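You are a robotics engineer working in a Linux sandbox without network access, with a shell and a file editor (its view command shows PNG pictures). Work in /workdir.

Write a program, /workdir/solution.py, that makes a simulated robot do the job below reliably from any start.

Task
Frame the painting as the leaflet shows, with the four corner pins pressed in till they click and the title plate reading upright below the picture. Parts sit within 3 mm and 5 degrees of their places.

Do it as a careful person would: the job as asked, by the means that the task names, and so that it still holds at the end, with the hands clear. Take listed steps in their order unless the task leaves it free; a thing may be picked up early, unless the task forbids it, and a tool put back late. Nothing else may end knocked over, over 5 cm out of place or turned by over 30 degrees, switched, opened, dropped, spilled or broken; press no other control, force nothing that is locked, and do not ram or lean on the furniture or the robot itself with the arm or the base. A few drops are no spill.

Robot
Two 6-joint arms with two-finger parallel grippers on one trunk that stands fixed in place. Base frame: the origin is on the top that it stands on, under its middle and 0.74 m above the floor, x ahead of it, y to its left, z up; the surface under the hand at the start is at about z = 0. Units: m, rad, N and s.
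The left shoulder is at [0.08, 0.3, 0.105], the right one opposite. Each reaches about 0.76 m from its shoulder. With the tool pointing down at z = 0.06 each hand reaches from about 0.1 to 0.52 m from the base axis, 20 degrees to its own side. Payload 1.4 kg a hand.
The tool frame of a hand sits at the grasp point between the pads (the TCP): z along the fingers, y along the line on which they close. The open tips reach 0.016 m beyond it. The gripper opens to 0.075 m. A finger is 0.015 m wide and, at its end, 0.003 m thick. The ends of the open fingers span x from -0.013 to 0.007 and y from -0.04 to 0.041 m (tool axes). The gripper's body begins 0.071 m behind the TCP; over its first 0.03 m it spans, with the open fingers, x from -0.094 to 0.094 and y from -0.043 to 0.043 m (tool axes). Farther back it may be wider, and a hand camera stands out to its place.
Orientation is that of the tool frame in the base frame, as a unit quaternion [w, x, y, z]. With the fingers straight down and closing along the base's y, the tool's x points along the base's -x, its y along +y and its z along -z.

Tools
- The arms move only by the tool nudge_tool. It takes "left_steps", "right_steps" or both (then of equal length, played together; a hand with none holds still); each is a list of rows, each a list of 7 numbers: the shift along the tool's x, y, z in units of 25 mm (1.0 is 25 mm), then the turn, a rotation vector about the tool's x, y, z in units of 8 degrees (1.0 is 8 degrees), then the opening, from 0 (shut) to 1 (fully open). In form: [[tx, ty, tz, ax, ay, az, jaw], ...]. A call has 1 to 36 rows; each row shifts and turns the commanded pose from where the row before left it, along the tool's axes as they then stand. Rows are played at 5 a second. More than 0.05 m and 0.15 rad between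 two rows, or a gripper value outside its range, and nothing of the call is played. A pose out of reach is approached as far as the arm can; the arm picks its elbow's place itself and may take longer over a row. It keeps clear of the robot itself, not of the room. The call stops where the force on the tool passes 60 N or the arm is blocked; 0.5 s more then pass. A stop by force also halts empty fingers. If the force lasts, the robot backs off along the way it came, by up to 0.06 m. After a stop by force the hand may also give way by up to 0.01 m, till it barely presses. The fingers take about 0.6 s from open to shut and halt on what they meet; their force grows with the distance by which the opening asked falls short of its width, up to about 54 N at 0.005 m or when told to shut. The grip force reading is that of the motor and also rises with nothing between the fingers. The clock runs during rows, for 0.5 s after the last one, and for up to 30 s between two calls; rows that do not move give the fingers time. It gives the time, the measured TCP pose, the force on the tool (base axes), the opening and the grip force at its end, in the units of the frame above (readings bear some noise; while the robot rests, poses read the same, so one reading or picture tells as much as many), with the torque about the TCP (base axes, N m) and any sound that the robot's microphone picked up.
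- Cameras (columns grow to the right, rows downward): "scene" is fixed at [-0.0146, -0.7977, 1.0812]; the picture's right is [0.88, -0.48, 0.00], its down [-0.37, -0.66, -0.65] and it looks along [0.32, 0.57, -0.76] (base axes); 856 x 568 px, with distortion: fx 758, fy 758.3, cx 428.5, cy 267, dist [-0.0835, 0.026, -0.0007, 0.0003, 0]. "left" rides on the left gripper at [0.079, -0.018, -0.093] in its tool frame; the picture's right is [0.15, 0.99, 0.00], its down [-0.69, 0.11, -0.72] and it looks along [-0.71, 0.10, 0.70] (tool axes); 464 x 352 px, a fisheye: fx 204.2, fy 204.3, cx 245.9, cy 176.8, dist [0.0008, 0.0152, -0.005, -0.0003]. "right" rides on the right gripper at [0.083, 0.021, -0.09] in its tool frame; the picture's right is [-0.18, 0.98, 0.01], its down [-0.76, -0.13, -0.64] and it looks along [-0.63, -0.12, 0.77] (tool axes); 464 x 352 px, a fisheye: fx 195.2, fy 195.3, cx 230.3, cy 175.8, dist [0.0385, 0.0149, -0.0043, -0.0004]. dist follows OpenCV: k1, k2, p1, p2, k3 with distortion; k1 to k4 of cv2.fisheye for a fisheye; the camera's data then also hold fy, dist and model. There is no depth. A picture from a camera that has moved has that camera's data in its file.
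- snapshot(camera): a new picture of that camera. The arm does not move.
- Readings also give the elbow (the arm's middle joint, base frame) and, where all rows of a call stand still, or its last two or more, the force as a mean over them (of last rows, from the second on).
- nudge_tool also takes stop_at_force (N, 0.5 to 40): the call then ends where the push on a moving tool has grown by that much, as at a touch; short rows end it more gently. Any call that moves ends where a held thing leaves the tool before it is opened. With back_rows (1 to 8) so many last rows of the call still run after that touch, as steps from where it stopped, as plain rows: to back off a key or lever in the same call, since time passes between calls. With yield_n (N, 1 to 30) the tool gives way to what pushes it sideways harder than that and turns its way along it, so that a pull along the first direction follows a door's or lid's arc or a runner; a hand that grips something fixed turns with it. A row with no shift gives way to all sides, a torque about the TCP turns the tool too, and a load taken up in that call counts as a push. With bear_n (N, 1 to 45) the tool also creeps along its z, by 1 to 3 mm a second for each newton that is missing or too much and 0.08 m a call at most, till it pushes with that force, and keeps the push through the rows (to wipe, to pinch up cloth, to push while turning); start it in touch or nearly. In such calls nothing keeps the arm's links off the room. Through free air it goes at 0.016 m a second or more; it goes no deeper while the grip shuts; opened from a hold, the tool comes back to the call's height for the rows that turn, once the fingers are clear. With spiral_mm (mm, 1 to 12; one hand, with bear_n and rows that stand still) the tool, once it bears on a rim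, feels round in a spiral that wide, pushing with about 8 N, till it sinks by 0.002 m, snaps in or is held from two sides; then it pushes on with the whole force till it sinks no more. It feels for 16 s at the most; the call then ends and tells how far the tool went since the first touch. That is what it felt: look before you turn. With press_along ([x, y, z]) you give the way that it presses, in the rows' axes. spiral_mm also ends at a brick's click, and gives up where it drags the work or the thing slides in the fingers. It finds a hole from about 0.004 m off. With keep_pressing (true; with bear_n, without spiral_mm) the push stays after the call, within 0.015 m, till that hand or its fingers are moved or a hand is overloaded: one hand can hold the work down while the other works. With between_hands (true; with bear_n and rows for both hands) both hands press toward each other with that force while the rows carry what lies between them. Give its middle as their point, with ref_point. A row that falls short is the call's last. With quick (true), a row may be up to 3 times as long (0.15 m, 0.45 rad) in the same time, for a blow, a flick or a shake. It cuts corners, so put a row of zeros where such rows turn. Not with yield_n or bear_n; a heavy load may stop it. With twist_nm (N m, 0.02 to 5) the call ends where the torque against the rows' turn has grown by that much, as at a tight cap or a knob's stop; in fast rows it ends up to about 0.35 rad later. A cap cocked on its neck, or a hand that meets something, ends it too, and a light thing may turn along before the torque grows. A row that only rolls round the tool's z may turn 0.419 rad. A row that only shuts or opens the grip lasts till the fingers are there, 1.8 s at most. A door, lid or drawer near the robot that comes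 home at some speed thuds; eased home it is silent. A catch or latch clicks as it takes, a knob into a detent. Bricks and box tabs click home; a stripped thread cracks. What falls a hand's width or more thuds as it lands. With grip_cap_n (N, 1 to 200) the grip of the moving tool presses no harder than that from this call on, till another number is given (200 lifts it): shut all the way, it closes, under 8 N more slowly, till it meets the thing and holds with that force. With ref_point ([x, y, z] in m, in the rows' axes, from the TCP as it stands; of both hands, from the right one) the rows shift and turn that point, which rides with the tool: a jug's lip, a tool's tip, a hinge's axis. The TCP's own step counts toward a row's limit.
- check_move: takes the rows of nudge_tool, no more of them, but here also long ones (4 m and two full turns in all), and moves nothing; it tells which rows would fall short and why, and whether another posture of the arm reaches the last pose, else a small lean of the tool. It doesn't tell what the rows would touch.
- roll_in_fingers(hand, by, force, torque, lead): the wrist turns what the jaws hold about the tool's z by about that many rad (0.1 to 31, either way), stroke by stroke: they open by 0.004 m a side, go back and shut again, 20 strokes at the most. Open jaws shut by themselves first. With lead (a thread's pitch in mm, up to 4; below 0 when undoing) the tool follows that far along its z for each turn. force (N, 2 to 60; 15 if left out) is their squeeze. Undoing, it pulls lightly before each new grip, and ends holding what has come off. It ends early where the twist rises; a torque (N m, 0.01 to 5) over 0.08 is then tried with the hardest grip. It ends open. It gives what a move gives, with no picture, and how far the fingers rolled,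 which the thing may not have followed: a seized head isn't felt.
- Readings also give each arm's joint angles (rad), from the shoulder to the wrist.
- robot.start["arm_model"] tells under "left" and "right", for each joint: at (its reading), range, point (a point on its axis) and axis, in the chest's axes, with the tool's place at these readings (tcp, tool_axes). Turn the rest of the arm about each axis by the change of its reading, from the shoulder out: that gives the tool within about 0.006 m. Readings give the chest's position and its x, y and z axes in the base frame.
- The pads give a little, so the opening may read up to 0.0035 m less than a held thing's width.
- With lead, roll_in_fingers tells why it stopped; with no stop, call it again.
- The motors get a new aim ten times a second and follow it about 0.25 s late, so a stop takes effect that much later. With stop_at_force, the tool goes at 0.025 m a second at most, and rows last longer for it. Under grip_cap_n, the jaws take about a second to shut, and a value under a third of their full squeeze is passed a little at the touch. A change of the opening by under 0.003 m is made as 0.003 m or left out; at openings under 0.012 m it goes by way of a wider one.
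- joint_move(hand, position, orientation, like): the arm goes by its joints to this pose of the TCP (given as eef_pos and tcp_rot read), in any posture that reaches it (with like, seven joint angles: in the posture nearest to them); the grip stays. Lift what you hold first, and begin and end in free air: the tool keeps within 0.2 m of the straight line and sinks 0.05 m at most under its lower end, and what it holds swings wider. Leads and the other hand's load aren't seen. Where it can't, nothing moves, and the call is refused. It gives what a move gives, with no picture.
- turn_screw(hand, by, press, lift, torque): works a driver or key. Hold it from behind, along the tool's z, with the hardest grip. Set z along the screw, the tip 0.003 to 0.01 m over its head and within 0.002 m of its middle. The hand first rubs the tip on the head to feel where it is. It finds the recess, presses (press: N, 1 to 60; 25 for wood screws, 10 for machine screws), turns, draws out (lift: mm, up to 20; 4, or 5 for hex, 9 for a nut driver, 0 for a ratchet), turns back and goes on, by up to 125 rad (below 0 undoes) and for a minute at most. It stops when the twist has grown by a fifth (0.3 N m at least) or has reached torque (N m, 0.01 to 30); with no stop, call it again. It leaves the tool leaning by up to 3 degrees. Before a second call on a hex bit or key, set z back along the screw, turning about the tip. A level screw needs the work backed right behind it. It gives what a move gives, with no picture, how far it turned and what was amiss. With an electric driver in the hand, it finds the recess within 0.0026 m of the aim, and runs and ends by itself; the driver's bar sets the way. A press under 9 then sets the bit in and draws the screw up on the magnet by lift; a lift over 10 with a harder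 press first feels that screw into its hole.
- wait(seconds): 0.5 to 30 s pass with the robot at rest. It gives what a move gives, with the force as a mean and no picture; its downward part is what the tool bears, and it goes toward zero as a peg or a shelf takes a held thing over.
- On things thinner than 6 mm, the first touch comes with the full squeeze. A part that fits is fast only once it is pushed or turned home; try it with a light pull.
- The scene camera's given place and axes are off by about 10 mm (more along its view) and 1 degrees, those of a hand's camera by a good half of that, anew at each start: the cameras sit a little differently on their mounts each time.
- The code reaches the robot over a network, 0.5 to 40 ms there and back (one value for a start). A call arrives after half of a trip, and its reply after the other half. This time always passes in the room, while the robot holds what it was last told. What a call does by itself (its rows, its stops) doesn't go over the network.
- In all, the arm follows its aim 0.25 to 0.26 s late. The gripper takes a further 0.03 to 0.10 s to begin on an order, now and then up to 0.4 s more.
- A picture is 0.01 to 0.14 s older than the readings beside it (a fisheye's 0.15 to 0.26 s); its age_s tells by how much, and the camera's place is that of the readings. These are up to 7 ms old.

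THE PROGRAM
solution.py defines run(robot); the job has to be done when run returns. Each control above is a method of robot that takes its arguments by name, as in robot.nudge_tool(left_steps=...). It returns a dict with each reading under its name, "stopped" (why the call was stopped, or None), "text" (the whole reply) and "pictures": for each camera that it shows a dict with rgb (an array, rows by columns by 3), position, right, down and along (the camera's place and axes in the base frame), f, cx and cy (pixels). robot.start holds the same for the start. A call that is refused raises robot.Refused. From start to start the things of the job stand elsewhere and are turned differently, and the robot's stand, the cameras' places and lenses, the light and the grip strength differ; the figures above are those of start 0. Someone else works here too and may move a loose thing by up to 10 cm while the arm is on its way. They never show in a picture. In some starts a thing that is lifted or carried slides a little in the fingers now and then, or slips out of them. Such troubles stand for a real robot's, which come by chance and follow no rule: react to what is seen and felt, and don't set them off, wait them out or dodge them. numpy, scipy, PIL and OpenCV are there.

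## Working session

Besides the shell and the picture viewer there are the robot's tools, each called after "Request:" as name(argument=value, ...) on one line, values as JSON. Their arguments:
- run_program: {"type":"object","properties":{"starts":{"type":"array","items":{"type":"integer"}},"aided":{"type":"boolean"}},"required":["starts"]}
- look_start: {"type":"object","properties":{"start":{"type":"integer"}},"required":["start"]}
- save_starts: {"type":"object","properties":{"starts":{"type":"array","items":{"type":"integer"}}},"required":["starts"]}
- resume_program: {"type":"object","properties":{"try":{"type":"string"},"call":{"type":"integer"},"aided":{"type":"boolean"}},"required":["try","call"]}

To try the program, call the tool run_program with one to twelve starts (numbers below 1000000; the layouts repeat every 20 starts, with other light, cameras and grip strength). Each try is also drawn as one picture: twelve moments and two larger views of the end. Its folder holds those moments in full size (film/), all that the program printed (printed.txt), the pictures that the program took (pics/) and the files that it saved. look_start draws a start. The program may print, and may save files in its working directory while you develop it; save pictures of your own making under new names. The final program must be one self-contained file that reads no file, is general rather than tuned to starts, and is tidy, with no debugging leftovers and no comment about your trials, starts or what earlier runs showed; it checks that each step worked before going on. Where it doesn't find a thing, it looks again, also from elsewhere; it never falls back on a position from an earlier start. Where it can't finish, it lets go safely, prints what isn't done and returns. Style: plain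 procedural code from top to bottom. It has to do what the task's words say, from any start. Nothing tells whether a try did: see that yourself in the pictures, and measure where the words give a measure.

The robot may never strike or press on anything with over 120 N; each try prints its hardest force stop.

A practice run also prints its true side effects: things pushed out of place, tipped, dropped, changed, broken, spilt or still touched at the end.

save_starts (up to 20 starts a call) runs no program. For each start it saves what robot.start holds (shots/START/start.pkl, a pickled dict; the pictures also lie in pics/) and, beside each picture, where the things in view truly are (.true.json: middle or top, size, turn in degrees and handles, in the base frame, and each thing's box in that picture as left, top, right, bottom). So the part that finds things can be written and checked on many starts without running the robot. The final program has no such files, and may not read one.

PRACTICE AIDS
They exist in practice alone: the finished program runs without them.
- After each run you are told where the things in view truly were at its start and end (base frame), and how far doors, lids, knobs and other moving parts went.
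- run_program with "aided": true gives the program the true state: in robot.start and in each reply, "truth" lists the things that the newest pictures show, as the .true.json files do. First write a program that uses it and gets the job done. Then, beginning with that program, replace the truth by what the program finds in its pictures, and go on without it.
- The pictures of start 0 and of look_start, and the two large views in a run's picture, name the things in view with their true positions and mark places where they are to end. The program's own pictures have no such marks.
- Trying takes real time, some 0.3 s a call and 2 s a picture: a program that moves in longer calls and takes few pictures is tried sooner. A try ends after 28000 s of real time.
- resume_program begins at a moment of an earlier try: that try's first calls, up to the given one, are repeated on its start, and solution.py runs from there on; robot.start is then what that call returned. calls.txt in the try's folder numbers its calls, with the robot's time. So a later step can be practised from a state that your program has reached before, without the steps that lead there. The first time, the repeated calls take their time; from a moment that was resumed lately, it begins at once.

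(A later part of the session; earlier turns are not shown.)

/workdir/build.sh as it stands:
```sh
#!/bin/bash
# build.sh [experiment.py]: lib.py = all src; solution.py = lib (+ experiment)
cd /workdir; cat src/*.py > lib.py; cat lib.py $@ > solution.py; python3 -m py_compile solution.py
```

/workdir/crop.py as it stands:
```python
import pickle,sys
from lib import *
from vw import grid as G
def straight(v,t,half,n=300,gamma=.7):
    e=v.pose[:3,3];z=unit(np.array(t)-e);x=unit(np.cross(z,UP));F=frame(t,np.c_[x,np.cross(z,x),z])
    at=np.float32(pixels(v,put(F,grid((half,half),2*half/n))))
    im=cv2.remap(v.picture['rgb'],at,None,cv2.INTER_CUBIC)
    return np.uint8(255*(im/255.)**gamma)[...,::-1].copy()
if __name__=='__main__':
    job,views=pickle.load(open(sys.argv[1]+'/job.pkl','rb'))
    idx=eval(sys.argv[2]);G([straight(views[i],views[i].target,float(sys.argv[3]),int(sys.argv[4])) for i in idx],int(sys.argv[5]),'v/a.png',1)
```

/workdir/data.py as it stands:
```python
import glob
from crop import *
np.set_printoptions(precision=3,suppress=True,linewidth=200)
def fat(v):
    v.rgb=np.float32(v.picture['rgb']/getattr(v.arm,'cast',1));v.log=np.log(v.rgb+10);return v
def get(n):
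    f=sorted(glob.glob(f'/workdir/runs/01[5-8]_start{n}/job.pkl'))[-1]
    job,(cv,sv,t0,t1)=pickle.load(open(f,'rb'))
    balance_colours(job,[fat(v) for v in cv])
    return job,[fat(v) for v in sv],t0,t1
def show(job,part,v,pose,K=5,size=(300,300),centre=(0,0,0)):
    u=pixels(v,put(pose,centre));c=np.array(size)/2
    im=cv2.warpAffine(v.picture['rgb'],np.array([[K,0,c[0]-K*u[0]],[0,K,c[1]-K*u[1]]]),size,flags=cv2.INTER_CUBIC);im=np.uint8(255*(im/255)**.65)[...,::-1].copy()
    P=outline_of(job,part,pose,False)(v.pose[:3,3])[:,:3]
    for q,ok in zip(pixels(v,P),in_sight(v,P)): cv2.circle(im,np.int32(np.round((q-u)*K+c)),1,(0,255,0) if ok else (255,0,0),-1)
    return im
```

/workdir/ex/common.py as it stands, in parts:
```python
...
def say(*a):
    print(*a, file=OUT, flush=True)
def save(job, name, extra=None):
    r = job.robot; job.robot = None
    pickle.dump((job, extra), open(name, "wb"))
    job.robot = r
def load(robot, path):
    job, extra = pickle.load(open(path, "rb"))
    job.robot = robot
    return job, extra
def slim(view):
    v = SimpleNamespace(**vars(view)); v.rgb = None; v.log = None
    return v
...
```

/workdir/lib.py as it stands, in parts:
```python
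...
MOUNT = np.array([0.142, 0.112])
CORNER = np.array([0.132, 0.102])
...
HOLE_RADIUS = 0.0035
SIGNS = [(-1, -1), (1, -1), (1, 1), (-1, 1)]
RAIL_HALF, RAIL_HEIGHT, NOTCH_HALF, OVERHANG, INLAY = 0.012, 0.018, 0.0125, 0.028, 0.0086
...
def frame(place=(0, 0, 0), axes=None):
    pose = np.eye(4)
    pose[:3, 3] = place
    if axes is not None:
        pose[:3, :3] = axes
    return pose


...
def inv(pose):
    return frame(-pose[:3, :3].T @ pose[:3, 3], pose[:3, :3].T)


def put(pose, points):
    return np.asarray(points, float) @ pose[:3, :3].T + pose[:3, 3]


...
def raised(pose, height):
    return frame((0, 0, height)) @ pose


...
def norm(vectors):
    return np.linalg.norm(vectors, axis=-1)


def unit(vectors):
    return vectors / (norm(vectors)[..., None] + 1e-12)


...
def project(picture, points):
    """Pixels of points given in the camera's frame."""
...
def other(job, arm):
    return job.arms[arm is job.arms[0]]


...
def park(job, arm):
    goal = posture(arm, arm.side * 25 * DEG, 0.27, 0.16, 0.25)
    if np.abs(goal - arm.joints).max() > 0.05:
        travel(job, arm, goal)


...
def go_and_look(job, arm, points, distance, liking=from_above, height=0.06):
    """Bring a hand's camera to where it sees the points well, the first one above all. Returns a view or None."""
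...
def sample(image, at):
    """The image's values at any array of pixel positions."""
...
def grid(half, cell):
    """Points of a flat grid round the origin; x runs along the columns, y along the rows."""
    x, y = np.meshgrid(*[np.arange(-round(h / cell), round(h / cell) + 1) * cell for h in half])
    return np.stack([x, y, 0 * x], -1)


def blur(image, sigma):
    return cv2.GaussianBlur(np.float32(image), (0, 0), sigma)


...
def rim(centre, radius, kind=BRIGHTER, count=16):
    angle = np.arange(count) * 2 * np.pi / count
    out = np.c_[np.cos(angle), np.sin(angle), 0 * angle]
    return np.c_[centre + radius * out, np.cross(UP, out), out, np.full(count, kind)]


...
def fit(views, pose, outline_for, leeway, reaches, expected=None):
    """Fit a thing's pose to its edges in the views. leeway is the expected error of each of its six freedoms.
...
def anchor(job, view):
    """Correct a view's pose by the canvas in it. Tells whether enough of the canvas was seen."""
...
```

```bash
cd /workdir
cat > ex/looks.py <<'E'

def main(robot):
    import glob
    t = robot.start["time_s"]
    run_ = {337: "033", 340: "034", 344: "035"}[int(t)]
    job, _ = load(robot, f"/workdir/runs/{run_}_start2/job.pkl"); s = job.scale
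    pts = np.vstack([job.painting[:3, 3], put(job.painting, grid(MOUNT * s + 0.02, 0.04).reshape(-1, 3))]); vs = []
    for arm in job.arms:
        park(job, other(job, arm))
        for d in ((0, 0, 1), (-arm.side * 1, 0, 1), (0, -1, 1)):
            v = go_and_look(job, arm, pts, 0.19, liking=lambda eye, t: 3 * unit(eye - t) @ unit(job.painting[:3, :3] @ d), height=0.05)
            say(anchor(job, v), v.agree, put(inv(job.painting), v.pose[:3, 3])); vs.append(slim(v))
    save(job, "job.pkl", (vs, robot.snapshot(camera="scene")["truth"]))
E
./build.sh ex/common.py ex/looks.py
```

```text
(no output)
```

Request:
resume_program(try="034_start2", call=199, aided=true)

```text
start 2: the program ran to its end; ended at 377 s after 15 calls; force stops 0; side effects: none; picture: runs/036_start2/film.png
truly, at the start (base frame, m): drilled frame rail middle [0.421, 0.276, 0.012], turned 174.0 degrees; long frame rail middle [0.412, 0.228, 0.012], turned 170.0 degrees; short frame rail middle [0.232, -0.174, 0.012], turned -9.0 degrees; short frame rail middle [0.365, -0.277, 0.012], turned 175.0 degrees; title plate middle [0.316, 0.34, 0.011], turned -10.0 degrees; corner pin middle [0.22, -0.387, 0.011], turned 140.0 degrees; corner pin middle [0.42, -0.403, 0.011], turned -23.0 degrees; corner pin middle [0.445, -0.323, 0.011], turned 137.0 degrees; corner pin middle [0.235, -0.348, 0.011], turned 42.0 degrees; framing board middle [0.392, -0.001, 0.015], turned -96.0 degrees; mounted painting middle [0.392, -0.001, 0.009], turned -96.0 degrees; framing leaflet middle [0.66, -0.031, 0.122], turned -96.0 degrees
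truly, at the end (base frame, m): drilled frame rail middle [0.307, 0.007, 0.02], turned 83.0 degrees; long frame rail middle [0.495, -0.017, 0.02], turned 83.0 degrees; short frame rail middle [0.418, 0.125, 0.026], turned -7.0 degrees; short frame rail middle [0.386, -0.125, 0.024], turned 173.0 degrees; title plate middle [0.317, 0.34, 0.011], turned -10.0 degrees; corner pin middle [0.17, -0.48, 0.008], turned -118.0 degrees; corner pin middle [0.398, -0.398, 0.011], turned -113.0 degrees; corner pin middle [0.443, -0.328, 0.011], turned -133.0 degrees; corner pin middle [0.223, -0.353, 0.011], turned 131.0 degrees; framing board middle [0.393, -0.001, 0.015], turned -96.0 degrees; mounted painting middle [0.401, -0.005, 0.009], turned -98.0 degrees; framing leaflet middle [0.66, -0.031, 0.122], turned -96.0 degrees
```

Request:
resume_program(try="035_start2", call=202, aided=true)

```text
start 2: the program ran to its end; ended at 381 s after 15 calls; force stops 0; side effects: none; picture: runs/037_start2/film.png
truly, at the start (base frame, m): drilled frame rail middle [0.421, 0.276, 0.012], turned 174.0 degrees; long frame rail middle [0.412, 0.228, 0.012], turned 170.0 degrees; short frame rail middle [0.232, -0.174, 0.012], turned -9.0 degrees; short frame rail middle [0.365, -0.277, 0.012], turned 175.0 degrees; title plate middle [0.316, 0.34, 0.011], turned -10.0 degrees; corner pin middle [0.22, -0.387, 0.011], turned 140.0 degrees; corner pin middle [0.42, -0.403, 0.011], turned -23.0 degrees; corner pin middle [0.445, -0.323, 0.011], turned 137.0 degrees; corner pin middle [0.235, -0.348, 0.011], turned 42.0 degrees; framing board middle [0.392, -0.001, 0.015], turned -96.0 degrees; mounted painting middle [0.392, -0.001, 0.009], turned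 -96.0 degrees; framing leaflet middle [0.66, -0.031, 0.122], turned -96.0 degrees
truly, at the end (base frame, m): drilled frame rail middle [0.307, 0.009, 0.02], turned 82.0 degrees; long frame rail middle [0.496, -0.016, 0.02], turned 82.0 degrees; short frame rail middle [0.418, 0.118, 0.02], turned -8.0 degrees; short frame rail middle [0.385, -0.127, 0.024], turned 172.0 degrees; title plate middle [0.317, 0.34, 0.011], turned -10.0 degrees; corner pin middle [0.17, -0.48, 0.008], turned -118.0 degrees; corner pin middle [0.396, -0.397, 0.011], turned -113.0 degrees; corner pin middle [0.443, -0.328, 0.011], turned -133.0 degrees; corner pin middle [0.223, -0.353, 0.011], turned 131.0 degrees; framing board middle [0.393, -0.001, 0.015], turned -96.0 degrees; mounted painting middle [0.401, -0.005, 0.009], turned -98.0 degrees; framing leaflet middle [0.66, -0.031, 0.122], turned -96.0 degrees
```

```bash
cd /workdir; R=$(ls -d runs/* | tail -1); cat $R/out.txt; cat > t28.py <<'E'
from data import *
job,(vs,T)=pickle.load(open('runs/037_start2/job.pkl','rb')); vs=[fat(v) for v in vs]
G([v.picture['rgb'][...,::-1] for v in vs],3,'v/a.png',1.3)
E
python3 t28.py
```

```text
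True 373 [-0.0288 -0.0125  0.2126]
True 353 [-0.1815 -0.0173  0.143 ]
True 369 [-0.0118 -0.1561  0.1124]
True 350 [ 0.0196 -0.0092  0.2138]
True 368 [0.1337 0.0124 0.2051]
True 378 [ 0.0041 -0.1398  0.1586]
```

View /workdir/v/a.png

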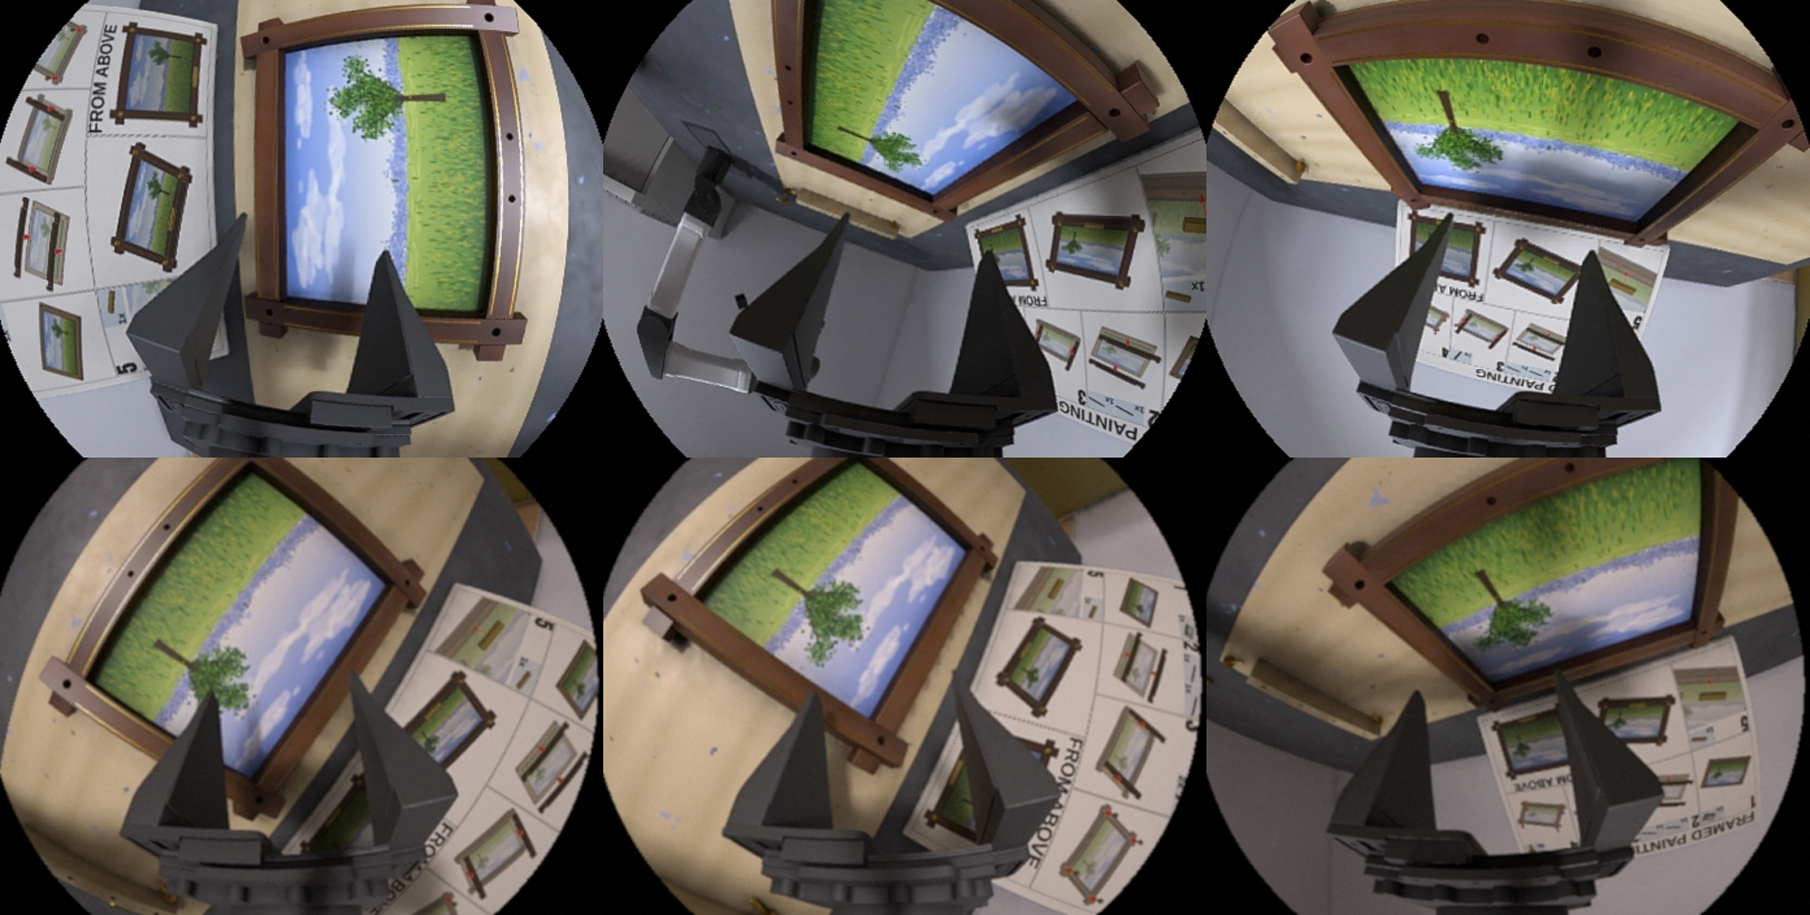

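```bash
cd /workdir; cat > src/59_holes.py <<'E'


# ---------------------------------------------------------------- holes as point marks

def darkness(view, pose, points, radius):
    """How much darker than all round it the picture is at each point of the pose's frame; zero where that is not in sight."""
    ring = np.vstack([np.zeros(3), rim(np.zeros(3), 1.8 * radius, count=8)[:, :3]])
    at = project(view.picture, np.float32(put(inv(view.pose) @ pose, points[:, None] + ring)))
    light = sample(blur(view.log[..., 0], 0.8), at)
    return np.tanh(np.maximum(light[:, 1:].min(1) - light[:, 0], 0) / 0.4) * sample(view.clear, at).all(1)


def find_hole(views, pose, radius, reach):
    """Find a hole within reach (x, y, z) of a pose. Returns its middle and how many views show it."""
    points = np.stack(np.meshgrid(*[np.arange(-r, r + 1e-6, 0.001) for r in reach]), -1).reshape(-1, 3)
    dark = np.array([darkness(view, pose, points, radius) for view in views])
    best = (dark.sum(0) - 3 * norm(points)).argmax()
    shown, pose = [view for view, seen in zip(views, dark[:, best]) if seen > 0.3], pose @ frame(points[best])
    if shown:
        leeway = np.r_[np.clip(reach, 1e-5, 0.002), [1e-4] * 3]
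        pose, _ = fit(shown, pose, lambda eye: rim(np.zeros(3), radius, count=24), leeway, (2, 1.5))
    return pose[:3, 3], len(shown)
E
./build.sh; cat > t28.py <<'E'
from data import *
import time
for r in ('036','037'):
  job,(vs,T)=pickle.load(open(f'runs/{r}_start2/job.pkl','rb')); vs=[fat(v) for v in vs]; s=job.scale
  for sg in SIGNS:
    nom=job.painting@frame(np.r_[sg*CORNER,RAIL_HEIGHT]*s); o=[]
    for idx in ((0,1,2,3,4,5),(0,1,2),(3,4,5),(0,2),(3,5),(0,1)):
        t=time.time();p,n=find_hole([vs[i] for i in idx],raised(nom,.008),HOLE_RADIUS*s,(.012,.018,.012))
        o.append(f"{(put(inv(nom),p)*1000).round(1)}{n}")
    print(r,sg,*o,round(time.time()-t,2))
E
python3 t28.py
```

```text
036 (-1, -1) [11.1 16.3 -4.4]2 [-0.7  1.4  8.9]1 [13.2 17.  -1.9]1 [-0.7  1.4  8.9]1 [13.2 17.  -1.9]1 [-0.7  1.4  8.9]1 0.05
036 (1, -1) [2.6 0.  3.3]3 [-10.6 -11.   -3.4]1 [ 1.7 -0.7  1.3]3 [-10.6 -11.   -3.4]1 [ 1.2 -0.6  1.8]2 [-4. -2.  1.]0 0.04
036 (1, 1) [1.  0.6 3.4]3 [-10.3  -7.3  17.5]2 [0.9 1.4 1.8]2 [-10.3  -7.3  17.5]2 [2.2 1.  2.7]1 [1.  0.8 3.3]1 0.04
036 (-1, 1) [-4.4  0.2  4.4]6 [-4.2  0.4  4.2]3 [-5.2  0.3  3.7]3 [-4.7  0.8  3.8]2 [-4.6 -0.3  4.9]2 [-4.2  0.1  5. ]2 0.05
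037 (-1, -1) [1.5 2.3 5.8]1 [1.5 2.3 5.8]1 [ 0. -0.  8.]0 [1.5 2.3 5.8]1 [ 0. -0.  8.]0 [1.5 2.3 5.8]1 0.05
037 (1, -1) [-2.8 -0.2  2.7]6 [-3.  -0.   2.7]3 [-2.1 -0.1  2.5]3 [-2.9  0.   2.6]2 [-2.3 -0.   2.6]2 [-3.2  0.2  2.4]2 0.05
037 (1, 1) [-1.5  1.   2. ]4 [-1.   1.   1.7]2 [-1.8  0.6  3.3]3 [-2.3  0.4  3.3]1 [-2.   0.2  3.7]2 [-1.   1.2  1.5]2 0.05
037 (-1, 1) [-2.   0.9 -0.5]6 [-2.   0.9 -0.4]3 [-1.3  0.1 -0. ]3 [-1.8  0.7 -0.4]2 [-1.1 -0.5  0.6]2 [-1.9  1.1 -0.7]2 0.05
```

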